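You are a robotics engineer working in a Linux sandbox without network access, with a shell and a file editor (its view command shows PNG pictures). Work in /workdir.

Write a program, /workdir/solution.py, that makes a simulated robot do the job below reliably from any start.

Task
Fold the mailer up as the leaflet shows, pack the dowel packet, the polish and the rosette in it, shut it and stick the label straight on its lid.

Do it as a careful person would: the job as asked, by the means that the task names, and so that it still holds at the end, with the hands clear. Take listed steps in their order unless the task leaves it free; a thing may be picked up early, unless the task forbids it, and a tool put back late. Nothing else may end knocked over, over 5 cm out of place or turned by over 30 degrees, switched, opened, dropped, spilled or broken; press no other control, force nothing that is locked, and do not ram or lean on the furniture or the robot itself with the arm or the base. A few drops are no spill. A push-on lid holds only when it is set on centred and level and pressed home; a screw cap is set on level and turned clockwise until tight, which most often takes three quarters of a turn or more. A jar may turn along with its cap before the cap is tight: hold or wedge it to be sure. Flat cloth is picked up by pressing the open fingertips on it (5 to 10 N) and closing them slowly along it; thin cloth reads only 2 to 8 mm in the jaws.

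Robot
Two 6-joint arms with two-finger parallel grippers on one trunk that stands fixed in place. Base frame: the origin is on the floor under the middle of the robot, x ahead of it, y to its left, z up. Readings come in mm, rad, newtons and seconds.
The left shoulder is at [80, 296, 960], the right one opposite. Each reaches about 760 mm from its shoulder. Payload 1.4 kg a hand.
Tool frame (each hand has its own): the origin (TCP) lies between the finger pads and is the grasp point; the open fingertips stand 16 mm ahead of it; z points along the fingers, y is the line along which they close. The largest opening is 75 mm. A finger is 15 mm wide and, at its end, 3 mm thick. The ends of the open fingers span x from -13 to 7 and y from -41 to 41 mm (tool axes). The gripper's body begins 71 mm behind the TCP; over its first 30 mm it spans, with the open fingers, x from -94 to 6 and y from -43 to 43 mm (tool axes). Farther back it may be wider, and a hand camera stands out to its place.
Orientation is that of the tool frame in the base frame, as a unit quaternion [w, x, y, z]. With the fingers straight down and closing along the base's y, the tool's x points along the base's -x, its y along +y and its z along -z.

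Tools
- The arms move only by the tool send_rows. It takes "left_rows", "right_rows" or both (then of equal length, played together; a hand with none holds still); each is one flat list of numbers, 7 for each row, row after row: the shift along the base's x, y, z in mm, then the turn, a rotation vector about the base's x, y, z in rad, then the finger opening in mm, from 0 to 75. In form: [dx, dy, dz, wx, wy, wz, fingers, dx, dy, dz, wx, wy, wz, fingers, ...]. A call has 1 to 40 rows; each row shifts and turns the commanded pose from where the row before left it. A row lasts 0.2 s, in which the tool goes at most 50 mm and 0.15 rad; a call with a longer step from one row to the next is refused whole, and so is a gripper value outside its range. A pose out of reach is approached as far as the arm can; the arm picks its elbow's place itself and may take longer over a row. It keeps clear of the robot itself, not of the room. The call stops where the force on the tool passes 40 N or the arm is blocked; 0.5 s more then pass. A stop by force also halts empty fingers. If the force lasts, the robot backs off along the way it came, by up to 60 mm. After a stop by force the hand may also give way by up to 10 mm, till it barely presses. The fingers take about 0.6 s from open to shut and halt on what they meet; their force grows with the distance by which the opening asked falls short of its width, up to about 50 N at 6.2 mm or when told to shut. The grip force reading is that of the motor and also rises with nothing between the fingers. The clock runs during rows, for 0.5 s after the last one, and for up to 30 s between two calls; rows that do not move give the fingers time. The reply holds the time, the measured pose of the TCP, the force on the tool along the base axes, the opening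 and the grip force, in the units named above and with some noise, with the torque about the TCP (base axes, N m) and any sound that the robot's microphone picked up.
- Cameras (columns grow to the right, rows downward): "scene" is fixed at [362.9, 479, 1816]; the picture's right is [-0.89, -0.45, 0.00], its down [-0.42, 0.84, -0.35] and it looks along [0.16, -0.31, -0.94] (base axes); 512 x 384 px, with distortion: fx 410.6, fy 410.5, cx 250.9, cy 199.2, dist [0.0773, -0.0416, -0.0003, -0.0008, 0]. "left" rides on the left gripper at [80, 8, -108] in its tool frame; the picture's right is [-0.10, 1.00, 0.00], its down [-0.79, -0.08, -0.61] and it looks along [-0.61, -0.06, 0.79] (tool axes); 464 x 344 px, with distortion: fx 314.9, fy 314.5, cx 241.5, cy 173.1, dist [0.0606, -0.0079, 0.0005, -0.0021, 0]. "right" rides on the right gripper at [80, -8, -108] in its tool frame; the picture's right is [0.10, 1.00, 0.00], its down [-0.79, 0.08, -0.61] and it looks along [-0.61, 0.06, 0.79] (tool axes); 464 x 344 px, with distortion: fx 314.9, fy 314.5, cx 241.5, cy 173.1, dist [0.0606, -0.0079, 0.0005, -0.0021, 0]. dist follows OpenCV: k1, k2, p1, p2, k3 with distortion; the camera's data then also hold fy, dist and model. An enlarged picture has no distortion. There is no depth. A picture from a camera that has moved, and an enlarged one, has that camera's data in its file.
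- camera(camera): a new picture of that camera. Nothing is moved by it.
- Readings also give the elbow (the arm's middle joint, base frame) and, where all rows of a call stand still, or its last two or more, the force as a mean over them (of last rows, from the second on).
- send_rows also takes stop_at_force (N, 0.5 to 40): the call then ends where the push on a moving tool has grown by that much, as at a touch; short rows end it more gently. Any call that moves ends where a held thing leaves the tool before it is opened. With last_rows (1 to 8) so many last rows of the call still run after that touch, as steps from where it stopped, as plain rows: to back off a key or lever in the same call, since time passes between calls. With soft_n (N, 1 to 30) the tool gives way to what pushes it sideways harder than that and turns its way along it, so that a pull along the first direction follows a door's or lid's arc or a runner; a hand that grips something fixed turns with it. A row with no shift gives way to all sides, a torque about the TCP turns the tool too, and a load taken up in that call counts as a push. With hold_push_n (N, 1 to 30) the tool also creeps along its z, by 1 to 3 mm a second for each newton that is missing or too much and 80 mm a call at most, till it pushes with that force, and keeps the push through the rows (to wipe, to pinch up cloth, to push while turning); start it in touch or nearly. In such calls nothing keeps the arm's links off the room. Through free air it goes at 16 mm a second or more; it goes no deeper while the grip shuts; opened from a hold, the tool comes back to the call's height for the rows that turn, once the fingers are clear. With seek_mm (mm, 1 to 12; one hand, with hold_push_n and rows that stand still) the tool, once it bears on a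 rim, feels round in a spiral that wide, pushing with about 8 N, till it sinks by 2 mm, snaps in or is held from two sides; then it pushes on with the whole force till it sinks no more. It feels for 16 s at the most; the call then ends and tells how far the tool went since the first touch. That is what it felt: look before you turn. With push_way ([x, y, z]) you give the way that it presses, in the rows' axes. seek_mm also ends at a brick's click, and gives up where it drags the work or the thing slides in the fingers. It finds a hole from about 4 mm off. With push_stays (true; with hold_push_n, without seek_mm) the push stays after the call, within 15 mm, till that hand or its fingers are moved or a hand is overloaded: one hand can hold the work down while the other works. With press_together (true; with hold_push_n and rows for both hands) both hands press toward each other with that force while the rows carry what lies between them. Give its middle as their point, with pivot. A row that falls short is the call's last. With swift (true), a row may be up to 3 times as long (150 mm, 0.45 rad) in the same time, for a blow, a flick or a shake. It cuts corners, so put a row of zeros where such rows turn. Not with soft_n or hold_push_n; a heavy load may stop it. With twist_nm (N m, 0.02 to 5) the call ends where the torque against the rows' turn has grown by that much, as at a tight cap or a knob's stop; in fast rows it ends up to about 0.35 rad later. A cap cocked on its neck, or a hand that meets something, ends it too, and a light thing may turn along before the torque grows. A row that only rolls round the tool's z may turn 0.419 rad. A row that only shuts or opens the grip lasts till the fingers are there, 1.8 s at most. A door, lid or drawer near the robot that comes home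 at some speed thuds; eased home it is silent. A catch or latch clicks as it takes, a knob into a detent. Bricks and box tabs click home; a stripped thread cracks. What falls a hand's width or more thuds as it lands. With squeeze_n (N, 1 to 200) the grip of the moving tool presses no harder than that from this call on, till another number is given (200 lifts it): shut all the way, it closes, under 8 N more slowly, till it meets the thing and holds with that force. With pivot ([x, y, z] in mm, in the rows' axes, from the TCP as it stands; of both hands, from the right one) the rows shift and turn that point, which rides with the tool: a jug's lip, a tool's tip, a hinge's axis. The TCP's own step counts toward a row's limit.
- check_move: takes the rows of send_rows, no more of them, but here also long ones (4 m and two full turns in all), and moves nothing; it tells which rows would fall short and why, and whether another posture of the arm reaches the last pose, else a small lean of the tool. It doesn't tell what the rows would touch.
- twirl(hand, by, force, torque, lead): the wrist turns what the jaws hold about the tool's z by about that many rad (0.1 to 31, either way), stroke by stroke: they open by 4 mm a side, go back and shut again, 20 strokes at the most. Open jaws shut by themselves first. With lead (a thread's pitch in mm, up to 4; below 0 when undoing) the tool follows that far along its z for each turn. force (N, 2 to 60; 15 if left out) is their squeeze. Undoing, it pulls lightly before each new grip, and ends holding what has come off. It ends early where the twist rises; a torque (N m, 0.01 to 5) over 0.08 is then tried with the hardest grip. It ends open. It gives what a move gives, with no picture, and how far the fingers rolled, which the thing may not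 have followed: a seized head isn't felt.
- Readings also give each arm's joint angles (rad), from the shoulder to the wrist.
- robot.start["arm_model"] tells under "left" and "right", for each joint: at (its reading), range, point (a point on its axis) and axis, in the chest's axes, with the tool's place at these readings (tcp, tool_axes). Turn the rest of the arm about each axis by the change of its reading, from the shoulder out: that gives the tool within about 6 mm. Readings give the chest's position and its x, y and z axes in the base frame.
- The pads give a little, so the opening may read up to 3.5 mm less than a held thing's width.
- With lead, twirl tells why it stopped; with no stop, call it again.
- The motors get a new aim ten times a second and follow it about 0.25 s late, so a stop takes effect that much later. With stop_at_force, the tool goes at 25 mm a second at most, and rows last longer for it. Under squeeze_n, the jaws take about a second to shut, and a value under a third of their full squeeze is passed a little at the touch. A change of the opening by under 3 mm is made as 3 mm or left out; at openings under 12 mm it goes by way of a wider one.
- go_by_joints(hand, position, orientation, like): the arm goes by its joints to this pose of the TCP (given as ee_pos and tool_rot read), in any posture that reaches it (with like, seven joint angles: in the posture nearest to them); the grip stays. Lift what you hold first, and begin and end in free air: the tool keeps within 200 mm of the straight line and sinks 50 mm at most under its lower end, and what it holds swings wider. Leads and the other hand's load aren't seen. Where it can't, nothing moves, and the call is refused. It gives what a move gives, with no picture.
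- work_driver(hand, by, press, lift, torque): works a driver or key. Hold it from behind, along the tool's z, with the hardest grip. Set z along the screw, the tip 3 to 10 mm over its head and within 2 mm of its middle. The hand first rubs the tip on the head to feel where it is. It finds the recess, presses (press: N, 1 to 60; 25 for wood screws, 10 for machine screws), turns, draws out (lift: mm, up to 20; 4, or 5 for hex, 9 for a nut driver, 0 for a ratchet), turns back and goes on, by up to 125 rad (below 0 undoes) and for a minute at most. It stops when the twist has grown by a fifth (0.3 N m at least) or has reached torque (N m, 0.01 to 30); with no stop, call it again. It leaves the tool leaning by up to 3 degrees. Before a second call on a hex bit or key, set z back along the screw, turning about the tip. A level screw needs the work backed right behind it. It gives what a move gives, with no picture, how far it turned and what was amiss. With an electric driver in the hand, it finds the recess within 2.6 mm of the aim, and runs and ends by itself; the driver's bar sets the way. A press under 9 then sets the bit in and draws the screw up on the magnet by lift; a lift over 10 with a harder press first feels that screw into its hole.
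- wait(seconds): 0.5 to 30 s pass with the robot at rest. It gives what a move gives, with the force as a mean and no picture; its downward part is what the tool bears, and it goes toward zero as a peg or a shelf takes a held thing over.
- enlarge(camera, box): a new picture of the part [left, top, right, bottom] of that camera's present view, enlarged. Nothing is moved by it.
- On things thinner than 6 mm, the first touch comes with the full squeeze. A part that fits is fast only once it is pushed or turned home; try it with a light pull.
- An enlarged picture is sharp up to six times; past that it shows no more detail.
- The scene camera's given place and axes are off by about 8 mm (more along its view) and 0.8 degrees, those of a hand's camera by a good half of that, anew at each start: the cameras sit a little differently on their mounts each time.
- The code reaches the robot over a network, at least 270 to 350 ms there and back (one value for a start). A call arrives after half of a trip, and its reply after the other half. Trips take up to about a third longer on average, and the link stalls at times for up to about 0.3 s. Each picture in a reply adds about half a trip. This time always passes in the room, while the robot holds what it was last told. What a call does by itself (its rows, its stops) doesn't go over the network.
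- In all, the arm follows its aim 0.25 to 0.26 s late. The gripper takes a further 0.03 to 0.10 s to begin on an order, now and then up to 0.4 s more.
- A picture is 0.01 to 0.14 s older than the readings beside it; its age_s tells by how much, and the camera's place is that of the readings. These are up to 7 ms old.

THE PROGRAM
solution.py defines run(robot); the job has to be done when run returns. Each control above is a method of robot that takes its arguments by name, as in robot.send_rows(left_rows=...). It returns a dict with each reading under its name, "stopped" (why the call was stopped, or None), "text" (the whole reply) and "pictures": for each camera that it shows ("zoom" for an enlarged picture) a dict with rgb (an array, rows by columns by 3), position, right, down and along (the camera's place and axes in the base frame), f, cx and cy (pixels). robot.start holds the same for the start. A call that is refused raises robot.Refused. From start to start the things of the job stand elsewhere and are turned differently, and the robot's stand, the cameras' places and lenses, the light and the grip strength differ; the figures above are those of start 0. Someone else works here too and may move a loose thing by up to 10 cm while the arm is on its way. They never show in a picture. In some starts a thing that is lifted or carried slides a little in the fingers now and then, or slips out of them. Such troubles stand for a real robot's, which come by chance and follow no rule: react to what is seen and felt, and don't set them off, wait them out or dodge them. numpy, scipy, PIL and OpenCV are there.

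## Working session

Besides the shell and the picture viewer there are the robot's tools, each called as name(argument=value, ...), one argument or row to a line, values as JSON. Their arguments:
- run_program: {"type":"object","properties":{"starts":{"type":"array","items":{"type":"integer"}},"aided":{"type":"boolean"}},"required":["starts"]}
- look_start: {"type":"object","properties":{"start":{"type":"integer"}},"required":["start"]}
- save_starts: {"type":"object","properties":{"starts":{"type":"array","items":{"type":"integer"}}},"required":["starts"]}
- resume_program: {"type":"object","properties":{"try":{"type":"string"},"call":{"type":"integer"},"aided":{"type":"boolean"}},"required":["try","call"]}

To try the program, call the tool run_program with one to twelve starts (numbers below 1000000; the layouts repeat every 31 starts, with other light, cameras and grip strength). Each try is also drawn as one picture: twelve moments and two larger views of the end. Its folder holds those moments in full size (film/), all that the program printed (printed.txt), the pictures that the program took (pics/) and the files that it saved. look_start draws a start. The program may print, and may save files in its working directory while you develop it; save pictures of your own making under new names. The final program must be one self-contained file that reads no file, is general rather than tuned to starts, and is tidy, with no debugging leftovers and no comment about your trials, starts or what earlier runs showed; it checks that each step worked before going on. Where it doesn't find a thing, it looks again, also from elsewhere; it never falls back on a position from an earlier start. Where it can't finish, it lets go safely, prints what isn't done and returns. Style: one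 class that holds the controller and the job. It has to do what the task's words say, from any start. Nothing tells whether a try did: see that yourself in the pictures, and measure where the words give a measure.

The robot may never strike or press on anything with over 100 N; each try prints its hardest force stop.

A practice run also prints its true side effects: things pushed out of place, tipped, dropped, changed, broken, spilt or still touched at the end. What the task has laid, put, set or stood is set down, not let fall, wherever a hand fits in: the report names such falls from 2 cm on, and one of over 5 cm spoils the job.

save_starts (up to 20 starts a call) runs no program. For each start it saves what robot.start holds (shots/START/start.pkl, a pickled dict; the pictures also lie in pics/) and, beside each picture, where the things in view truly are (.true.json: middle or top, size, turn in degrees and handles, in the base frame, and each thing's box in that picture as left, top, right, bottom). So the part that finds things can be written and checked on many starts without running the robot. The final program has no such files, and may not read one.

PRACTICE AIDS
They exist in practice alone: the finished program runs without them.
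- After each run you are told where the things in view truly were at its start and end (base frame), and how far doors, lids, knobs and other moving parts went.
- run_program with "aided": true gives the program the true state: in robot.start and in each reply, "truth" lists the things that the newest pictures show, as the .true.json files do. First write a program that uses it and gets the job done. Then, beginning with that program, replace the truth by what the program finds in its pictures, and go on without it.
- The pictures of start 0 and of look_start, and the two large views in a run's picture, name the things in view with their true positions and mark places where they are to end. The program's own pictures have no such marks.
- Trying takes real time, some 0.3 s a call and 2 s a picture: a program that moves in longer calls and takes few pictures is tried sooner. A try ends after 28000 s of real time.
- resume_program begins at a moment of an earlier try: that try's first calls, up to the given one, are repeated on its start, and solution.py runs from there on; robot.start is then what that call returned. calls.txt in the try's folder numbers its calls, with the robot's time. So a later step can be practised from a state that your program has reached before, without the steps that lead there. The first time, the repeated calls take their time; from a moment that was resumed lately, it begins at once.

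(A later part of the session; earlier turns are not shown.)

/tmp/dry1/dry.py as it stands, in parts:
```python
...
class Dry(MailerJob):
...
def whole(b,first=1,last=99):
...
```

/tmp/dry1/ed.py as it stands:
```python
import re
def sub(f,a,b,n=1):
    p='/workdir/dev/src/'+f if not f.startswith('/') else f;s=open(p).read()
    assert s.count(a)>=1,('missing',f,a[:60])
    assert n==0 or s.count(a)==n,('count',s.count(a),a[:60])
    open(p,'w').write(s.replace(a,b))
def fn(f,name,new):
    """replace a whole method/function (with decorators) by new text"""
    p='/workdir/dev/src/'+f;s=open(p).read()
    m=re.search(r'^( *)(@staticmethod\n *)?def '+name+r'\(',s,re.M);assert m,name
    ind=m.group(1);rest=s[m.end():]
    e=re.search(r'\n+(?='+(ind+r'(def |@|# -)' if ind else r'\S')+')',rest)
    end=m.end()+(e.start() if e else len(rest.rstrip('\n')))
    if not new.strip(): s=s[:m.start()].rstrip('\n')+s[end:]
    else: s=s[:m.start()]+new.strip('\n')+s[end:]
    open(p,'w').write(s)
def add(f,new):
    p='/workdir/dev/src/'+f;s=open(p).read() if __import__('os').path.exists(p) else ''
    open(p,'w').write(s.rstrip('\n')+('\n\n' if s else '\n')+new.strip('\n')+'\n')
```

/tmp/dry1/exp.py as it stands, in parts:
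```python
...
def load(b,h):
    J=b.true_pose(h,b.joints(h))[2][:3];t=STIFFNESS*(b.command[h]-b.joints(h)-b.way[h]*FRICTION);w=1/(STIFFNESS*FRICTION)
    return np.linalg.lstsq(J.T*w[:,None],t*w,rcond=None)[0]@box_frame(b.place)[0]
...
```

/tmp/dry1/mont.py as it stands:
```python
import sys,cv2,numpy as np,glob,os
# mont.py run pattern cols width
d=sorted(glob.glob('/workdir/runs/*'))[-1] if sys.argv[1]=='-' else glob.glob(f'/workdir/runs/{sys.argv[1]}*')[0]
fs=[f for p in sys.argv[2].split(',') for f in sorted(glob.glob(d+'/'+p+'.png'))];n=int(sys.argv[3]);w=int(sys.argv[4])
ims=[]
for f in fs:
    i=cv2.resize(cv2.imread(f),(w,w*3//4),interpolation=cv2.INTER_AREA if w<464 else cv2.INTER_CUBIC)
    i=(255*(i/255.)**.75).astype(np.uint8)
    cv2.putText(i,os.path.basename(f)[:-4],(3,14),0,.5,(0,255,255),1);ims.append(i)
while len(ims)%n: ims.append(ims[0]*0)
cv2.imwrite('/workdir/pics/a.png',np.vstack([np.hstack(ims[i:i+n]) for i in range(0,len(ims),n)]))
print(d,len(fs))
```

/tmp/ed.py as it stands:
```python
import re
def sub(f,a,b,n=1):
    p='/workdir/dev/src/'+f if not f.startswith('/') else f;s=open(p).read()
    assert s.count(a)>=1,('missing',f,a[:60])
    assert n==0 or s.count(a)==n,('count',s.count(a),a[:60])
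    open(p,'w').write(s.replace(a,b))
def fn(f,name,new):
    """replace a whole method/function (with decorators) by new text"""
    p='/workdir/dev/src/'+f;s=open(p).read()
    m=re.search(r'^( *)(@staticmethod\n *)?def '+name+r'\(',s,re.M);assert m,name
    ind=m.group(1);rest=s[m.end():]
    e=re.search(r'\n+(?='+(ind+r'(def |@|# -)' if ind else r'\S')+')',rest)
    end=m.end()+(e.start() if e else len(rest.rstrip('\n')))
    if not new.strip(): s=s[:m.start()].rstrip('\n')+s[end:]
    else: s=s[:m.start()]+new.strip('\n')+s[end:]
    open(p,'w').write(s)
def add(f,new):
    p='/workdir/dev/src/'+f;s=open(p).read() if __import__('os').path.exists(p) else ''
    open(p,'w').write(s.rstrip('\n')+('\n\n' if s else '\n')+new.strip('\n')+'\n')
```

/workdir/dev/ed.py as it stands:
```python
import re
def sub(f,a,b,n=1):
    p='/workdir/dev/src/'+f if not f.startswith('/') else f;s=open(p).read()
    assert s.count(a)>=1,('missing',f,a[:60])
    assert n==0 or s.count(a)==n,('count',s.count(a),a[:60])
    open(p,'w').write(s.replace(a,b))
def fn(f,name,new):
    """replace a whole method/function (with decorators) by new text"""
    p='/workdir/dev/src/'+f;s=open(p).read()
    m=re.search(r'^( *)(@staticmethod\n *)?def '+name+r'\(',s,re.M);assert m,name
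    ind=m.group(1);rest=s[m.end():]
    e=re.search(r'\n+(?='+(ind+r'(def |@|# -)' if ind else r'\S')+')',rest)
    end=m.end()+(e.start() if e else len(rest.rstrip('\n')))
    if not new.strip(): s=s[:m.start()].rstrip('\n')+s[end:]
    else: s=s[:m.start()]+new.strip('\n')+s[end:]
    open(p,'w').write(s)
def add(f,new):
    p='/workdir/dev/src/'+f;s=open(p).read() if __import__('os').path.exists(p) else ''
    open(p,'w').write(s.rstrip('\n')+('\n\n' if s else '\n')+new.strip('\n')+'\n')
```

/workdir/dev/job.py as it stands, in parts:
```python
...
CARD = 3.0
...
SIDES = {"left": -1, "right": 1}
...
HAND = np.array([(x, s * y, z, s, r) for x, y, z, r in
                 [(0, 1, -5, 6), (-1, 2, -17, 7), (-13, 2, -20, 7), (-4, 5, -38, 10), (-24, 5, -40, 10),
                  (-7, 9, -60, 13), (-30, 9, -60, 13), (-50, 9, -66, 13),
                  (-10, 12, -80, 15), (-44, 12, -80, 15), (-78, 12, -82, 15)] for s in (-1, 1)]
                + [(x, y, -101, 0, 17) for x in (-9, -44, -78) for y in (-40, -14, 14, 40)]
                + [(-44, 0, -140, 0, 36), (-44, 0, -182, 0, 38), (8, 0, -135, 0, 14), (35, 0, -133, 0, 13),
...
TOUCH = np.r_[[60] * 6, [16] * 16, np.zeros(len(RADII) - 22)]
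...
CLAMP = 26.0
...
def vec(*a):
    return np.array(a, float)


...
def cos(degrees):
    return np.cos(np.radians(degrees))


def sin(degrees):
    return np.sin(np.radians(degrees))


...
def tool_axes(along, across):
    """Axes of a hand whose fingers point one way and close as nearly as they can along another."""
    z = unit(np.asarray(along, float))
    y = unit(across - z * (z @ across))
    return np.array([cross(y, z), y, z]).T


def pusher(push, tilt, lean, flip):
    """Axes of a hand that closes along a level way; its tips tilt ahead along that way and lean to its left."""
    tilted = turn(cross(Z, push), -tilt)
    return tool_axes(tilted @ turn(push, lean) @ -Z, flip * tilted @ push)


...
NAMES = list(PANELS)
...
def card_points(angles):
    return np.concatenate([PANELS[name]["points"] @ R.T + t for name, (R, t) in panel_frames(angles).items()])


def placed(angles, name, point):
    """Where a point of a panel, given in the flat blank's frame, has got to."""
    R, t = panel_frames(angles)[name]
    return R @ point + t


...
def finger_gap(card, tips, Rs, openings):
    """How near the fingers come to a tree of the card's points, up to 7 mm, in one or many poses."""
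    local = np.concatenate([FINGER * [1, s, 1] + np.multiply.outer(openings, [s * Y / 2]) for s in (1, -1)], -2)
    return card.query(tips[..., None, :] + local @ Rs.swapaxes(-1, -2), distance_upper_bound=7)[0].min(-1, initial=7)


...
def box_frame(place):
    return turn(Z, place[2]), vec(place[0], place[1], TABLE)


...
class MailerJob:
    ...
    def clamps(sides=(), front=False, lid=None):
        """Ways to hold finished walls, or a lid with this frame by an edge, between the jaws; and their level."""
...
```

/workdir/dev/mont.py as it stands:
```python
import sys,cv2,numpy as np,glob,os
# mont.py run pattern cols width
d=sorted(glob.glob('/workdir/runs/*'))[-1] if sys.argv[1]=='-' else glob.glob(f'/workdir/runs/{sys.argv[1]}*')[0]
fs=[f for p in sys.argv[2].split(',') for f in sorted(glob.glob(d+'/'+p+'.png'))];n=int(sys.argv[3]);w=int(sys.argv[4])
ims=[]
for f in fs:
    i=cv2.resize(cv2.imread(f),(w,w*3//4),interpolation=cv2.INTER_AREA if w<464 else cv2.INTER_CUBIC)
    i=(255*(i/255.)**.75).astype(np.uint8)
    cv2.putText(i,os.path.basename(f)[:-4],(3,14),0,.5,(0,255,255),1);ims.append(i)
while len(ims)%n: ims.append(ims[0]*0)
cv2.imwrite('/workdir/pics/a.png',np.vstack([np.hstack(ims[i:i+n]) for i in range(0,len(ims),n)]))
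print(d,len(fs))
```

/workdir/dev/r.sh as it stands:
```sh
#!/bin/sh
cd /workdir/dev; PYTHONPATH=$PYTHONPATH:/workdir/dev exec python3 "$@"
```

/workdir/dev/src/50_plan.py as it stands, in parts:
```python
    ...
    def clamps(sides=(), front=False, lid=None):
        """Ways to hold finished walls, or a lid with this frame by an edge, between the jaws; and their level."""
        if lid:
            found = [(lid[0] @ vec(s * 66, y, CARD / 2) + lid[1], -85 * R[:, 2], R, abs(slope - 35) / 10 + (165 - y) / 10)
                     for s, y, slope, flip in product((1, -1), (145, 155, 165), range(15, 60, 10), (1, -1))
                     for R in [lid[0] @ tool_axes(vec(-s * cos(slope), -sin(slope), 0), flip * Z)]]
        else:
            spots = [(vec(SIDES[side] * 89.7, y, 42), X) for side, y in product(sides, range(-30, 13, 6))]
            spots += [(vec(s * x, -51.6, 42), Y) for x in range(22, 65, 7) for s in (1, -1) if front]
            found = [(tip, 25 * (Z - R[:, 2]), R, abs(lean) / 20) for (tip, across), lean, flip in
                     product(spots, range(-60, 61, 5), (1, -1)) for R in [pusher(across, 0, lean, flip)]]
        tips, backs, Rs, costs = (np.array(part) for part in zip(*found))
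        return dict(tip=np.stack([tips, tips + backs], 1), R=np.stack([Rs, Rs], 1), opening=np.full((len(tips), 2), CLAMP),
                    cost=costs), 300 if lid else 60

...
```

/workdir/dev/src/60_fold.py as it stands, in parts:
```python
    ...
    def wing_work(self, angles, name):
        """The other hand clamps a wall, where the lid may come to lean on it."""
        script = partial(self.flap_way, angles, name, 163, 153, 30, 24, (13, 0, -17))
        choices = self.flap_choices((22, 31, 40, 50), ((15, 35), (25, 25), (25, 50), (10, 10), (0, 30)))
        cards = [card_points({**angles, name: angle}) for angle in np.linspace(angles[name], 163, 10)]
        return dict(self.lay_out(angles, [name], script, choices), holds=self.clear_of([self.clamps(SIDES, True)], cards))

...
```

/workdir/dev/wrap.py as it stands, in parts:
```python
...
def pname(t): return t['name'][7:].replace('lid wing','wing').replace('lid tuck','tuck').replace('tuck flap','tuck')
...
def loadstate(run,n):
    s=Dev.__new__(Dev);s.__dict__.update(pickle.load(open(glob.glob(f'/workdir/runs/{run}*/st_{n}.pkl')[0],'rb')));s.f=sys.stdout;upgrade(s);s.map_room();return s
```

```bash
cd /workdir/dev; cat > l.sh <<'E'
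#!/bin/sh
# usage: l.sh RUN FROM TO
for f in /workdir/runs/$1*; do
awk -F'[][]' -v a=${2:-0} -v b=${3:-99999} '$2>=a && $2<=b || $2==""' $f/log.txt | sed 's/[rl][bf]e=[0-9]* //g; s/fw=\(89\|90\) //g; s/[lr][wi][tw]=[0-9]* //g; s/[lr]ow=\(89\|90\) //g; s/rerr //; s/, /,/g' | cut -c1-${4:-200}
done
E
chmod +x l.sh; ./l.sh 081 939 | grep -v 'plan \[' | head -60; cat /tmp/dry1/out.txt | grep -o '^[0-9]* \|FAIL.*\||.*' | tr '\n' ' '
```

```text
[939] fold fold the tuck 13.2
[939] plan left (0.0,0,35,0,-1) 13.2 [66.0,40.1,113.7] [-0.9,0.1,-0.4] [0.0,-1.0,-0.2] 26.0 0.0
[941] refine right [-0.8,-0.5,-2.8] 97.6 186
[944] hold r tipM [65.9,40.5,113.5] err [-0.1,0.4,-0.2] 0.4 F [1.4,-1.2,0.1] g 2.2
[946] refine left [-0.1,-3.2,-1.3] 109.4 167
[952]  bw=89 rw=0 lw=1 l=11 t=11 | in ([392.0,107.0,744.0],-100.0)
[954]  bw=89 rw=0 lw=1 l=11 t=23 | in ([387.0,108.0,744.0],-99.0)
[956]  bw=89 rw=0 lw=1 l=11 t=34 | in ([385.0,110.0,744.0],-98.0)
[958]  bw=90 rw=0 lw=1 l=11 t=35 | in ([384.0,110.0,744.0],-98.0)
[960]  bw=90 rw=0 lw=1 l=11 t=36 | in ([383.0,110.0,744.0],-98.0)
[962]  bw=90 rw=0 lw=1 l=11 t=40 | in ([383.0,110.0,744.0],-98.0)
[964]  bw=90 rw=0 lw=1 l=11 t=66 | in ([383.0,110.0,744.0],-98.0)
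[966]  bw=90 rw=0 lw=1 l=10 t=72 | in ([383.0,110.0,744.0],-98.0)
[968]  bw=90 rw=0 lw=1 l=16 t=74 | in ([387.0,108.0,747.0],-100.0)
[970]  bw=90 rw=0 lw=1 l=19 t=76 | in ([389.0,107.0,750.0],-101.0)
[972]  bw=90 rw=0 lw=1 l=23 t=77 | in ([390.0,105.0,753.0],-101.0)
[974]  bw=90 rw=0 lw=1 l=24 t=79 | in ([390.0,105.0,753.0],-101.0)
[976]  bw=90 rw=0 lw=1 l=32 t=80 | in ([393.0,101.0,761.0],-103.0)
[978]  bw=90 rw=0 lw=1 l=38 t=81 | in ([396.0,98.0,766.0],-105.0)
[980]  bw=90 rw=-1 lw=1 l=44 t=81 | in ([397.0,97.0,770.0],-106.0)
[982]  bw=90 rw=-2 l=48 t=82 | in ([399.0,96.0,773.0],-106.0)
[983] peek bw=90 rw=-2 l=48 t=82 | in ([399.0,96.0,773.0],-106.0)
[987] MARK done t 2823.7
[989] match 1 76.5 208.0 ['tuck']
[991] match 2 75.2 431.9 []
[991] seen [404.9,99.2,-95.2] bw=90 l=25 t=45 | true rw=-1 lw=1 l=22 t=47 (([409.0,101.0,743.0],-95.0),([405.0,101.0,741.0],-95.0)) 4.2
[991] MARK fold the tuck t 2841.2
[991] fold fold the tuck 15.1
[991] plan right (1.5,30,35,0,-1) 15.1 [-66.0,26.9,109.4] [0.8,0.2,-0.5] [0.0,-0.9,-0.4] 26.0 0.0
[994] refine left [-1.6,0.2,-2.0] 107.1 176
[996] hold l tipM [-65.8,25.9,108.0] err [0.2,-1.0,-1.4] 0.4 F [-1.4,-0.3,1.2] g 2.2
[999] refine right [1.1,0.8,1.6] 133.0 153
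[1004]  bw=90 rw=-1 lw=0 l=24 t=57 | in ([408.0,100.0,743.0],-95.0)
[1006]  bw=90 rw=-1 lw=0 l=24 t=67 | in ([408.0,100.0,743.0],-95.0)
[1008]  bw=90 rw=-1 lw=0 l=24 t=74 | in ([408.0,100.0,743.0],-95.0)
[1010]  bw=90 rw=-1 lw=0 l=25 t=83 | in ([408.0,100.0,743.0],-95.0)
[1012]  bw=90 rw=-1 lw=0 l=25 t=91 | in ([409.0,100.0,743.0],-95.0)
[1014]  bw=90 rw=-1 lw=0 l=26 t=102 | in ([409.0,100.0,744.0],-95.0)
[1016]  rw=-1 lw=0 l=27 t=110 | in ([409.0,100.0,745.0],-95.0)
[1018]  rw=-1 lw=0 l=28 t=116 | in ([410.0,100.0,745.0],-95.0)
[1019] peek rw=-1 lw=0 l=28 t=116 | in ([410.0,100.0,745.0],-95.0)
[1024] MARK done t 2919.5
[1026] match 1 78.5 210.9 ['tuck']
[1028] match 2 71.8 400.4 []
[1028] seen [406.2,97.1,-95.6] bw=90 l=27 t=64 | true rw=-1 lw=0 l=24 t=66 (([410.0,99.0,743.0],-95.0),([406.0,99.0,741.0],-95.0)) 3.4
[1028] MARK fold the tuck t 2931.9
[1028] fold fold the left wing None
[1028] fold fold the right wing None
[1030] FAILURE the mailer offers no hold by which to slide it ['fold_once','relocate','routes']
[1031] match 1 79.3 213.3 []
[1031] seen [406.5,97.0,-95.5] bw=90 l=28 t=58 | true  (([410.0,99.0,743.0],-95.0),([406.0,99.0,741.0],-95.0)) 1.5
[1031] fold fold the left wing None
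[1031] fold fold the right wing None
[1032] FAILURE the mailer offers no hold by which to slide it ['fold_once','relocate','routes']
[1033] match 1 78.3 209.8 []
[1033] seen [406.5,97.0,-95.5] bw=90 l=28 t=57 | true  (([410.0,99.0,743.0],-95.0),([406.0,99.0,741.0],-95.0)) 1.1
[1033] fold fold the left wing None
[1033] fold fold the right wing None
[1034] FAILURE the mailer offers no hold by which to slide it ['fold_once','relocate','routes']
[1035] match 1 78.7 211.2 []
1  | 2076s cpu 314 2  | 1916s cpu 160 3  | 1886s cpu 203 4  FAIL there is no place at which the hands reach the mailer ['fold_once', 'relocate']  | 194s cpu 61 5  | 1962s cpu 311 6  | 1899s cpu 199 7  FAIL there is no place at which the hands reach the mailer ['fold_once', 'relocate']  | 76s cpu 25 8  | 1961s cpu 282 9  | 1869s cpu 178 10  FAIL there is no place at which the hands reach the mailer ['fold_once', 'relocate']  | 377s cpu 114 11  | 2053s cpu 296 12  FAIL there is no place at which the hands reach the mailer ['fold_once', 'relocate']  | 77s cpu 25 13  | 1869s cpu 189 14  
```

```bash
cd /workdir/dev; ./l.sh 081 946 1018 230| grep 'plan \[' | sed 's/ tipM/ /; s/held/h/' | head -60; python3 mont.py 081 'p0956s,p0966s,p0974s,p0982s' 4 400
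```

```text
[951] [14] plan [ 0.  -4.5 -2.1] extra [0. 0. 0.] lag -0.1/3.2 h [-1.3 -6.3  0.1] l  [-2.5,21.6,182.7] err [-2.1,-5.0,-3.5] 1.2 F [-1.0,4.0,2.7] g 0.0
[953] [28] plan [ 0.  -3.9 -3.2] extra [ 0.  -0.2  0.3] lag 0.5/3.7 h [ -1.4 -10.9   0.2] l  [-2.7,7.7,178.6] err [-1.7,-1.9,-2.5] 0.7 F [0.2,4.0,3.6] g 0.0
[955] [41] plan [ 0. -3. -4.] extra [-0.  -0.7  0.5] lag -0.3/3.9 h [ -2.1 -14.    0.3] l  [-3.7,-2.7,172.6] err [-2.6,-0.1,-2.5] 0.6 F [0.2,5.1,3.3] g 0.0
[957] [55] plan [ 0.  -2.  -4.6] extra [-0.  -0.7  0.3] lag 5.8/7.4 h [ -1.9 -14.5   0.2] l  [-3.5,-4.6,171.6] err [-1.7,6.1,3.4] 1.6 F [-1.2,5.3,3.8] g 0.0
[959] [55] plan [ 0.  -2.  -4.6] extra [-0.  -1.  -0.3] lag 4.7/6.2 h [ -1.9 -15.3  -0. ] l  [-4.3,-6.2,170.5] err [-2.4,4.9,2.4] 1.3 F [0.7,5.6,3.4] g 0.0
[961] [55] plan [ 0.  -2.  -4.6] extra [-0.  -1.2 -0.8] lag 2.3/3.8 h [ -2.2 -15.9  -0.1] l  [-4.5,-8.8,168.6] err [-2.6,3.1,0.8] 0.8 F [0.7,5.3,3.8] g 0.0
[963] [69] plan [ 0.  -0.9 -4.9] extra [-0.  -1.1 -1.4] lag -3.3/3.9 h [ -2.1 -15.9  -0.1] l  [-4.2,-14.0,156.4] err [-2.1,1.5,-3.6] 0.5 F [-1.4,3.0,4.8] g 0.0
[965] [82] plan [ 0.   0.3 -5. ] extra [-0.  -0.7 -1.2] lag 2.8/4.2 h [ -2.1 -15.7  -0.1] l  [-3.9,-13.4,154.8] err [-1.8,3.2,2.9] 1.0 F [-1.4,3.0,6.0] g 0.0
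[967] [96] plan [ 0.   1.5 -4.8] extra [-0.  -0.3 -1.7] lag 8.3/10.6 h [-2.5 -9.4 -1.3] l  [-4.2,-5.3,152.4] err [-2.0,10.0,8.8] 2.8 F [-2.8,0.1,7.8] g 0.0
[969] [96] plan [ 0.   1.5 -4.8] extra [-0.  -0.  -2.6] lag 7.0/9.5 h [-1.2 -5.1 -1.4] l  [-2.6,-0.6,151.0] err [-0.0,8.4,8.5] 2.0 F [-0.4,-2.9,8.3] g 0.0
[971] [96] plan [ 0.   1.5 -4.8] extra [-0.   0.2 -3.4] lag 6.4/9.6 h [-0.3 -2.7 -1.9] l  [-2.1,2.6,150.2] err [-0.9,7.3,7.8] 1.8 F [-2.7,-2.8,10.2] g 0.0
[973] [96] plan [ 0.   1.5 -4.8] extra [-0.   0.5 -4. ] lag 4.5/8.0 h [-0.2 -2.4 -2.1] l  [-2.4,3.0,148.0] err [-2.1,5.2,6.1] 1.6 F [-1.4,-3.1,12.3] g 0.0
[975] [110] plan [ 0.   2.6 -4.3] extra [ 0.   1.4 -3.7] lag 9.6/16.0 h [ 1.   4.7 -3.4] l  [0.4,14.0,147.6] err [0.6,12.8,13.5] 3.6 F [-1.3,-4.9,12.1] g 0.0
[977] [110] plan [ 0.   2.6 -4.3] extra [ 0.   1.5 -3.7] lag 8.6/15.4 h [ 2.5 10.3 -4.8] l  [2.2,20.2,145.3] err [1.3,12.1,12.6] 2.8 F [-2.0,-5.7,10.8] g 0.0
[979] [110] plan [ 0.   2.6 -4.3] extra [ 0.   1.5 -3.7] lag 8.0/15.0 h [ 3.  13.4 -7. ] l  [2.1,23.6,142.5] err [-0.5,9.8,11.2] 3.2 F [-1.1,-5.1,11.9] g 0.0
[981] [110] plan [ 0.   2.6 -4.3] extra [ 0.   1.5 -3.7] lag 7.2/15.2 h [ 3.8 16.4 -8.3] l  [2.5,27.6,140.9] err [-0.5,10.7,11.8] 2.7 F [-1.5,-5.4,9.8] g 0.0
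[1003] [55] plan [ 0.  -0.2 -1.1] extra [0. 0. 0.] lag -0.6/2.2 h [ 0.2 -0.3 -0.1] r  [29.6,-19.6,152.5] err [-0.5,1.9,-1.2] 0.3 F [0.6,1.2,1.9] g 0.0
[1005] [64] plan [ 0.  -0.1 -2.3] extra [ 0.  -0.3  0.1] lag 0.7/2.4 h [ 0.2 -0.8 -0.5] r  [29.3,-20.8,148.3] err [-0.9,1.8,0.2] 0.3 F [-2.7,2.1,2.4] g 0.0
[1007] [73] plan [ 0.   0.4 -3.4] extra [-0.  -0.5 -0.1] lag 0.4/1.9 h [ 0.3 -1.3 -0.6] r  [29.0,-22.0,142.9] err [-1.2,1.2,0.5] 0.2 F [0.1,1.3,3.8] g 0.0
[1009] [82] plan [ 0.   1.3 -4.4] extra [ 0.  -0.7 -0.3] lag -0.7/4.4 h [ 0.2 -1.6 -0.9] r  [31.0,-18.9,137.1] err [0.8,4.0,0.2] 0.4 F [-0.4,-0.1,5.8] g 0.0
[1011] [91] plan [ 0.   2.2 -4.5] extra [-0.  -0.7 -0.3] lag 0.6/2.9 h [ 0.2 -1.7 -1.1] r  [29.6,-19.4,132.9] err [-0.6,2.2,1.6] 0.6 F [-0.1,0.4,5.6] g 0.0
[1013] [100] plan [ 0.   2.8 -4.1] extra [-0.  -0.6 -0.5] lag -0.2/3.2 h [ 0.2 -1.3 -1.3] r  [30.3,-16.0,127.6] err [0.1,3.1,1.3] 1.0 F [0.3,-1.2,5.0] g 0.0
[1015] [109] plan [ 0.   3.5 -3.6] extra [-0.  -0.6 -0.6] lag 0.4/4.4 h [ 0.3 -0.2 -1.8] r  [30.6,-11.8,124.7] err [0.4,4.0,2.7] 0.9 F [-0.5,-1.2,4.7] g 0.0
[1017] [118] plan [ 0.  4. -3.] extra [-0.  -0.4 -0.7] lag 1.1/5.4 h [ 0.2  1.5 -1.8] r  [31.7,-7.2,122.8] err [1.4,3.9,4.8] 1.1 F [2.1,-3.9,4.4] g 0.0
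/workdir/runs/081_start20 4
```

View /workdir/pics/a.png

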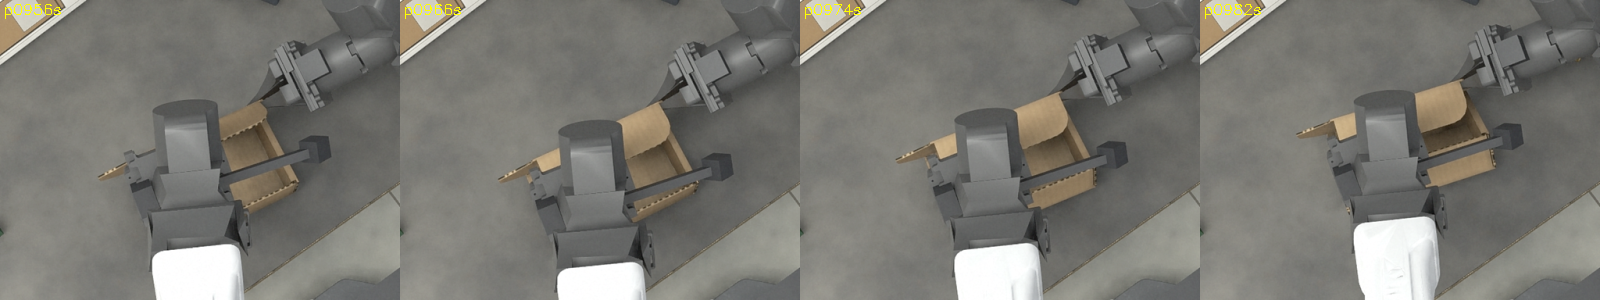

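```bash
cd /workdir/dev; cat > /tmp/h1.py <<'E'
from wrap import *
s=loadstate('081',1028)
for lid,tuck in ((11,62),(18,62),(27,64),(36,66),(45,66)):
  angles={**s.angles,'lid':lid,'tuck':tuck}
  for name in ('left wing',):
    cards=[card_points({**angles,name:a}) for a in np.linspace(0,163,10)]
    holds,level=s.clamps(SIDES,True)
    swept=cKDTree(np.unique(np.concatenate(cards).round(),axis=0))
    moving=[card[np.abs(card-cards[0]).max(1)>1] for card in cards]
    local=HAND[:,:3]+np.multiply.outer(holds["opening"][:,0]/2,HAND[:,3])[...,None]*Y
    balls=holds["tip"][:,:,None]+(local@holds["R"][:,0].transpose(0,2,1))[:,None]
    gap=swept.query(balls,distance_upper_bound=80)[0]-CARD/2+TOUCH[:len(HAND)]-HAND[:,4]
    avoided=cKDTree(np.concatenate(moving+[cards[0][cards[0][:,2]>level]]))
    fingers=avoided.query(balls[:,:,:22],distance_upper_bound=40)[0]-HAND[:22,4]
    fg=finger_gap(cKDTree(cards[0]),holds["tip"][:,0],holds["R"][:,0],CLAMP)>5
    ok=(gap.min((1,2))>4)&(fingers.min((1,2))>5)&fg
    print(lid,len(ok),(gap.min((1,2))>4).sum(),(fingers.min((1,2))>5).sum(),fg.sum(),ok.sum())
    import collections
    d=collections.defaultdict(list)
    for i in np.flatnonzero(ok):
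        t=holds['tip'][i,0];z=holds['R'][i,0][:,2];x=holds['R'][i,0][:,0]
        d[(round(t[0]),round(t[1]))].append(f"{np.degrees(np.arctan2(z[0]+z[1],-z[2])):.0f}{'^' if x[2]>0 else 'v'}")
    for k,v in d.items(): print('  ',k,' '.join(v))
E
./r.sh /tmp/h1.py | cut -c1-150
```

```text
11 1500 422 512 988 60
   (-90, -24) 0v
   (-90, -18) 5^ 10^ 15^ 50v
   (-90, -12) 5^ 10^ 15^ 20^ 55v
   (-90, -6) 10^ 15^ 20^ 25^ 55v 60v
   (-90, 0) 20^ 25^ 60v
   (-90, 6) 60v
   (90, -24) 0v
   (90, -18) 5^ 10^ 15^ 50v
   (90, -12) 5^ 10^ 15^ 20^ 55v
   (90, -6) 10^ 15^ 20^ 25^ 55v 60v
   (90, 0) 15^ 20^ 25^ 60v
   (90, 6) 15^ 20^ 25^ 30^ 60v
   (90, 12) 20^ 25^ 30^
   (22, -52) -30^
   (29, -52) -25^ -30^
   (36, -52) -20^ -25^
   (43, -52) -15^ -20^
   (50, -52) -10^ -15^
   (57, -52) -5^ -10^
   (64, -52) 0v
18 1500 346 300 959 23
   (-90, -24) 5^ 10^
   (-90, -18) 10^ 15^
   (-90, -12) 15^ 20^
   (-90, -6) 25^
   (90, -24) 5^ 10^
   (90, -18) 10^ 15^
   (90, -12) 15^ 20^
   (90, -6) 20^ 25^
   (90, 0) 20^ 25^
   (90, 6) 25^ 30^
   (90, 12) 30^
   (29, -52) -30^
   (36, -52) -25^
   (43, -52) -20^
27 1500 348 181 905 0
36 1500 334 102 822 0
45 1500 436 54 437 0
```

```bash
cd /workdir/dev; cat > /tmp/e.py <<'E'
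from ed import *
sub('50_plan.py','''            found = [(lid[0] @ vec(s * 66, y, CARD / 2) + lid[1], -85 * R[:, 2], R, abs(slope - 35) / 10 + (165 - y) / 10)
                     for s, y, slope, flip in product((1, -1), (145, 155, 165), range(15, 60, 10), (1, -1))
                     for R in [lid[0] @ tool_axes(vec(-s * cos(slope), -sin(slope), 0), flip * Z)]]
        else:
            spots = [(vec(SIDES[side] * 89.7, y, 42), X) for side, y in product(sides, range(-30, 13, 6))]
            spots += [(vec(s * x, -51.6, 42), Y) for x in range(22, 65, 7) for s in (1, -1) if front]
            found = [(tip, 25 * (Z - R[:, 2]), R, abs(lean) / 20) for (tip, across), lean, flip in
                     product(spots, range(-60, 61, 5), (1, -1)) for R in [pusher(across, 0, lean, flip)]]
''','''            found = [(lid[0] @ vec(s * 66, y, CARD / 2) + lid[1], -85 * R[:, 2], R, abs(slope - 35) / 10 + (165 - y) / 10)
                     for s, y, slope, flip in product((1, -1), (145, 155, 165), range(15, 60, 10), (1, -1))
                     for R in [lid[0] @ tool_axes(vec(-s * cos(slope), -sin(slope), 0), flip * Z)] if R[2, 0] > 0 or y < 150]
        else:
            spots = [(vec(SIDES[side] * 89.7, y, 42), X) for side, y in product(sides, range(-30, 13, 6))]
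            spots += [(vec(s * x, -51.6, 42), Y) for x in range(22, 65, 7) for s in (1, -1) if front]
            found = [(tip + up * Z, 20 * Z - 25 * R[:, 2], R, abs(lean) / 20 + up) for (tip, across), up, lean, flip in
                     product(spots, (0, 4) if front else (0,), range(-60, 61, 5), (1, -1))
                     for R in [pusher(across, 0, lean, flip)]]
''')
E
./r.sh /tmp/e.py; sh build.sh; sed -i "s/d\[(round(t\[0\]),round(t\[1\]))\]/d[(round(t[0]),round(t[1]),round(t[2]))]/; s/((11,62),(18,62),(27,64),(36,66),(45,66))/((18,62),(22,62),(27,64))/" /tmp/h1.py; ./r.sh /tmp/h1.py | cut -c1-150
```

```text
18 3000 692 607 1955 62
   (-90, -30, 46) 5^
   (-90, -24, 42) 5^ 10^
   (-90, -24, 46) 10^ 15^
   (-90, -18, 42) 10^ 15^
   (-90, -18, 46) 10^ 15^ 20^
   (-90, -12, 42) 15^ 20^
   (-90, -12, 46) 15^ 20^ 25^ 60v
   (-90, -6, 42) 20^ 25^
   (-90, -6, 46) 25^ 30^
   (90, -30, 46) 5^
   (90, -24, 42) 5^ 10^
   (90, -24, 46) 10^ 15^
   (90, -18, 42) 10^ 15^
   (90, -18, 46) 10^ 15^ 20^
   (90, -12, 42) 15^ 20^
   (90, -12, 46) 15^ 20^ 25^ 60v
   (90, -6, 42) 20^ 25^
   (90, -6, 46) 20^ 25^ 30^
   (90, 0, 42) 20^ 25^
   (90, 0, 46) 20^ 25^ 30^
   (90, 6, 42) 25^ 30^
   (90, 6, 46) 25^ 30^ 35^
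   (90, 12, 42) 30^
   (90, 12, 46) 30^ 35^
   (22, -52, 46) -35^
   (29, -52, 42) -30^
   (29, -52, 46) -30^
   (36, -52, 42) -25^
   (36, -52, 46) -25^ -30^
   (43, -52, 46) -25^
   (50, -52, 46) -20^
22 3000 686 488 1909 28
   (-90, -24, 46) 15^
   (-90, -18, 42) 15^
   (-90, -18, 46) 15^ 20^
   (-90, -12, 42) 20^
   (-90, -12, 46) 20^ 25^
   (-90, -6, 46) 30^
   (90, -24, 46) 15^
   (90, -18, 42) 15^
   (90, -18, 46) 15^ 20^
   (90, -12, 42) 20^
   (90, -12, 46) 20^ 25^
   (90, -6, 42) 20^ 25^
   (90, -6, 46) 25^ 30^
   (90, 0, 42) 25^
   (90, 0, 46) 25^ 30^
   (90, 6, 42) 30^
   (90, 6, 46) 30^ 35^
   (90, 12, 46) 35^
   (36, -52, 46) -30^
   (43, -52, 46) -25^
27 3000 711 381 1841 1
   (90, -6, 46) 30^
```

```bash
cd /workdir/dev; cat > /tmp/e.py <<'E'
from ed import *
sub('50_plan.py','''            found = [(tip + up * Z, 20 * Z - 25 * R[:, 2], R, abs(lean) / 20 + up) for (tip, across), up, lean, flip in
                     product(spots, (0, 4) if front else (0,), range(-60, 61, 5), (1, -1))
                     for R in [pusher(across, 0, lean, flip)]]
''','''            found = [(tip + up * Z, (28 - up) * Z - 40 * R[:, 2] * [1, 1, 0] if front else 25 * (Z - R[:, 2]), R, abs(lean) / 20 + up)
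                     for (tip, across), up, lean, flip in product(spots, (0, 4) if front else (0,), range(-60, 61, 5), (1, -1))
                     for R in [pusher(across, 0, lean, flip)]]
''')
E
./r.sh /tmp/e.py; sh build.sh; sed -i "s/((18,62),(22,62),(27,64))/((22,62),(27,64),(32,64))/" /tmp/h1.py; ./r.sh /tmp/h1.py | cut -c1-150
```

```text
22 3000 686 590 1909 44
   (-90, -24, 46) 15^
   (-90, -18, 42) 15^
   (-90, -18, 46) 15^ 20^
   (-90, -12, 42) 20^
   (-90, -12, 46) 20^ 25^
   (-90, -6, 42) 20^ 25^
   (-90, -6, 46) 25^ 30^
   (-90, 0, 42) 25^
   (-90, 0, 46) 25^ 30^
   (-90, 6, 42) 30^
   (-90, 6, 46) 35^
   (90, -24, 46) 15^
   (90, -18, 42) 15^
   (90, -18, 46) 15^ 20^
   (90, -12, 42) 20^
   (90, -12, 46) 20^ 25^
   (90, -6, 42) 20^ 25^
   (90, -6, 46) 25^ 30^
   (90, 0, 42) 25^
   (90, 0, 46) 25^ 30^
   (90, 6, 42) 25^ 30^
   (90, 6, 46) 30^ 35^
   (90, 12, 42) 25^ 30^
   (90, 12, 46) 30^ 35^
   (22, -52, 42) -30^
   (22, -52, 46) -35^
   (29, -52, 42) -30^
   (29, -52, 46) -30^
   (36, -52, 46) -30^
   (43, -52, 46) -25^
27 3000 711 484 1841 8
   (-90, -12, 46) 25^
   (-90, -6, 46) 30^
   (-90, 0, 46) 30^
   (90, -12, 46) 25^
   (90, -6, 46) 30^
   (90, 0, 46) 30^
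   (90, 6, 46) 35^
   (90, 12, 46) 35^
32 3000 683 412 1743 0
```

```bash
which gcc cc g++ clang tcc rustc go; python3 -c "import numba" ; python3 -c "import mujoco"; cd /workdir/dev; cat > /tmp/e.py <<'E'
from ed import *
sub('60_fold.py','cards = [card_points({**angles, name: angle}) for angle in np.linspace(angles[name], 163, 10)]','cards = [card_points({**angles, "lid": min(angles["lid"], 23), name: angle}) for angle in np.linspace(angles[name], 163, 10)]')
E
./r.sh /tmp/e.py; sh build.sh; cat > /tmp/w3.py <<'E'
from dry import *
b=Dry(loadstate('081',1028),quiet=False)
whole(b,5)
E
timeout 500 ./r.sh /tmp/w3.py 2>&1 | head -8 | cut -c1-200
```

```text
    fold fold the left wing None
    fold fold the right wing 3.5
    plan right (2.0, 40, (25, 25), 270) 3.5 [-29.0, -51.6, 42.0] [0.5, 0.0, -0.9] [0.0, -1.0, 0.0] 26.0 0.0
  ftrw:r 3    fold fold the left wing None
 FAIL the mailer offers no hold by which to slide it Traceback (most recent call last):
  File "/workdir/dev/dry.py", line 48, in whole
    more=step()
  File "/workdir/dev/job.py", line 2360, in fold_oncewhich: no gcc in (/usr/local/sbin:/usr/local/bin:/usr/sbin:/usr/bin:/sbin:/bin)
which: no cc in (/usr/local/sbin:/usr/local/bin:/usr/sbin:/usr/bin:/sbin:/bin)
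which: no g++ in (/usr/local/sbin:/usr/local/bin:/usr/sbin:/usr/bin:/sbin:/bin)
which: no clang in (/usr/local/sbin:/usr/local/bin:/usr/sbin:/usr/bin:/sbin:/bin)
which: no tcc in (/usr/local/sbin:/usr/local/bin:/usr/sbin:/usr/bin:/sbin:/bin)
which: no rustc in (/usr/local/sbin:/usr/local/bin:/usr/sbin:/usr/bin:/sbin:/bin)
which: no go in (/usr/local/sbin:/usr/local/bin:/usr/sbin:/usr/bin:/sbin:/bin)
Traceback (most recent call last):
  File "<string>", line 1, in <module>
    import numba
ModuleNotFoundError: No module named 'numba'
```

```bash
cd /workdir/dev; cat > /tmp/g1.py <<'E'
from wrap import *
for run,ns in (('080',(1061,1067,1075,1079,1083,1087,1089,1097)),('081',(952,1004,1018,1026))):
  for n in ns:
    f=glob.glob(f'/workdir/runs/{run}*/p{n:04d}?.pic')
    if not f: continue
    d=pickle.load(open(f[0],'rb'));T=d['truth']
    if 'mailer' not in T: print(n,'nomailer');continue
    m=T['mailer'];M,o=box_frame([*m['centre'][:2],m['yaw']])
    out=[]
    for k in ('mailer back wall','mailer front wall','mailer lid','mailer lid tuck','mailer tuck','mailer tuck flap','mailer right lid wing'):
        if k in T: out.append(f"{k[7:]} {((vec(*T[k]['centre'])-o)@M).round(1)} {T[k].get('now')}")
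    a=dict.fromkeys(NAMES[1:],0.);a['back wall']=90
    for t in T.values():
        if 'now' in t and pname(t) in a: a[pname(t)]=t['now']
    print(n,m['centre'],m['yaw'],'|',' | '.join(out),'\n      model lid',placed(a,'lid',vec(0,154.3,1.5)).round(1),'tuck',placed(a,'tuck',vec(0,227.85,1.5)).round(1))
print(T['mailer lid'])
E
./r.sh /tmp/g1.py | cut -c1-330
```

```text
1061 [410.0, 98.0, 741.0] -101.0 | back wall [ 0.1 52.  28. ] 89.4 | front wall [  0.7 -50.8  28. ] 89.6 | lid [  0.8  48.  104. ] 5.7 | tuck flap [1.00e-01 2.04e+01 1.51e+02] 90.8 | right lid wing [ 80.   28.8 103. ] 95.9 
      model lid [  0.   47.7 104. ] tuck [  0.   19.6 151.1]
1067 [408.0, 99.0, 741.0] -101.0 | back wall [ 0.3 51.  28. ] 91.4 | front wall [  0.7 -50.8  28. ] 89.6 | lid [  0.4  29.6 100. ] 23.9 | tuck flap [  0.2  -6.1 126. ] 116.0 | right lid wing [80.3 11.5 92. ] 95.9 
      model lid [ 0.  29.1 99.4] tuck [  0.   -7.1 125.7]
1075 [408.0, 99.0, 741.0] -101.0 | back wall [ 0.3 51.  28. ] 91.5 | front wall [  0.9 -51.8  28. ] 89.6 | lid [ 0.3 14.3 89. ] 44.6 | tuck flap [  0.3 -22.4 101. ] 131.7 | right lid wing [80.2  1.3 76. ] 95.9 
      model lid [ 0.  14.4 88.9] tuck [  0.  -22.3  99.6]
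1079 [408.0, 99.0, 741.0] -101.0 | back wall [ 0.3 51.  28. ] 91.4 | front wall [  0.7 -50.8  28. ] 89.6 | lid [ 0.2  4.1 73. ] 67.0 | tuck flap [  0.2 -37.7  68. ] 122.0 | right lid wing [80.  -2.8 55. ] 95.9 
      model lid [ 0.   4.1 72.8] tuck [  0.  -37.8  67.6]
1083 [395.0, 100.0, 741.0] -99.0 | back wall [ 0.1 50.6 28. ] 91.4 | front wall [  0.1 -51.6  28. ] 89.5 | lid [ 0.7  2.1 68. ] 72.4 | tuck flap [  0.4 -47.5  59. ] 102.2 | right lid wing [80.7 -4.4 50. ] 95.8 
      model lid [ 0.   2.6 68.4] tuck [  0.  -46.8  58.4]
1087 [392.0, 103.0, 741.0] -99.0 | back wall [ 0.1 50.6 28. ] 91.4 | front wall [  0.1 -51.6  28. ] 89.3 | lid [ 0.  0. 57.] 86.0 | tuck flap [ -0.5 -47.7  36. ] 95.3 | right lid wing [80.1 -0.5 38. ] 95.8 
      model lid [ 0.   0.7 56.7] tuck [  0.  -47.9  35.2]
1089 [390.0, 106.0, 741.0] -99.0 | back wall [ 0.1 50.6 28. ] 91.4 | front wall [  0.1 -51.6  28. ] 89.2 | lid [ 0.  0. 52.] 91.3 | tuck flap [  0.3 -46.5  27. ] 94.1 | right lid wing [79.7  1.5 33. ] 95.8 
      model lid [ 0.   0.7 52.1] tuck [  0.  -46.2  26.1]
1097 [391.0, 106.0, 741.0] -99.0 |  
      model lid [  0.   51.6 104.2] tuck [  0.   51.6 177.8]
952 [388.0, 108.0, 742.0] -100.0 | back wall [ 1. 52. 29.] 89.7 | front wall [  1.  -51.6  29. ] 89.4 | lid [  1.6  42.9 105. ] 11.1 | tuck flap [  2.7  24.9 175. ] 11.6 | right lid wing [103.2  42.6 104. ] 0.1 
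      model lid [  0.   42.6 103.3] tuck [  0.   24.2 174.2]
1004 [404.0, 100.0, 742.0] -95.0 | back wall [-0.5 52.2 28. ] 90.2 | front wall [ -0.5 -51.2  28. ] 89.5 | lid [ -0.7  31.1 100. ] 24.3 | tuck flap [ -0.9 -12.1 148. ] 57.9 | right lid wing [100.7  30.9 101. ] -1.3 
      model lid [ 0.  30.8 99.7] tuck [  0.  -13.4 148.1]
1018 [406.0, 100.0, 744.0] -95.0 | front wall [  0.4 -50.2  32. ] 89.5 | lid [-0.8 32.1 99. ] 28.4 | tuck flap [  0.3  -3.  126. ] 116.7 | right lid wing [100.5  32.9 100. ] -1.3 
      model lid [ 0.  28.  98.2] tuck [  0.   -9.3 122.4]
1026 [406.0, 99.0, 741.0] -95.0 |  
      model lid [  0.   51.6 104.2] tuck [  0.   51.6 177.8]Traceback (most recent call last):
  File "/tmp/g1.py", line 16, in <module>
    print(T['mailer lid'])
          ~^^^^^^^^^^^^^^
KeyError: 'mailer lid'
```

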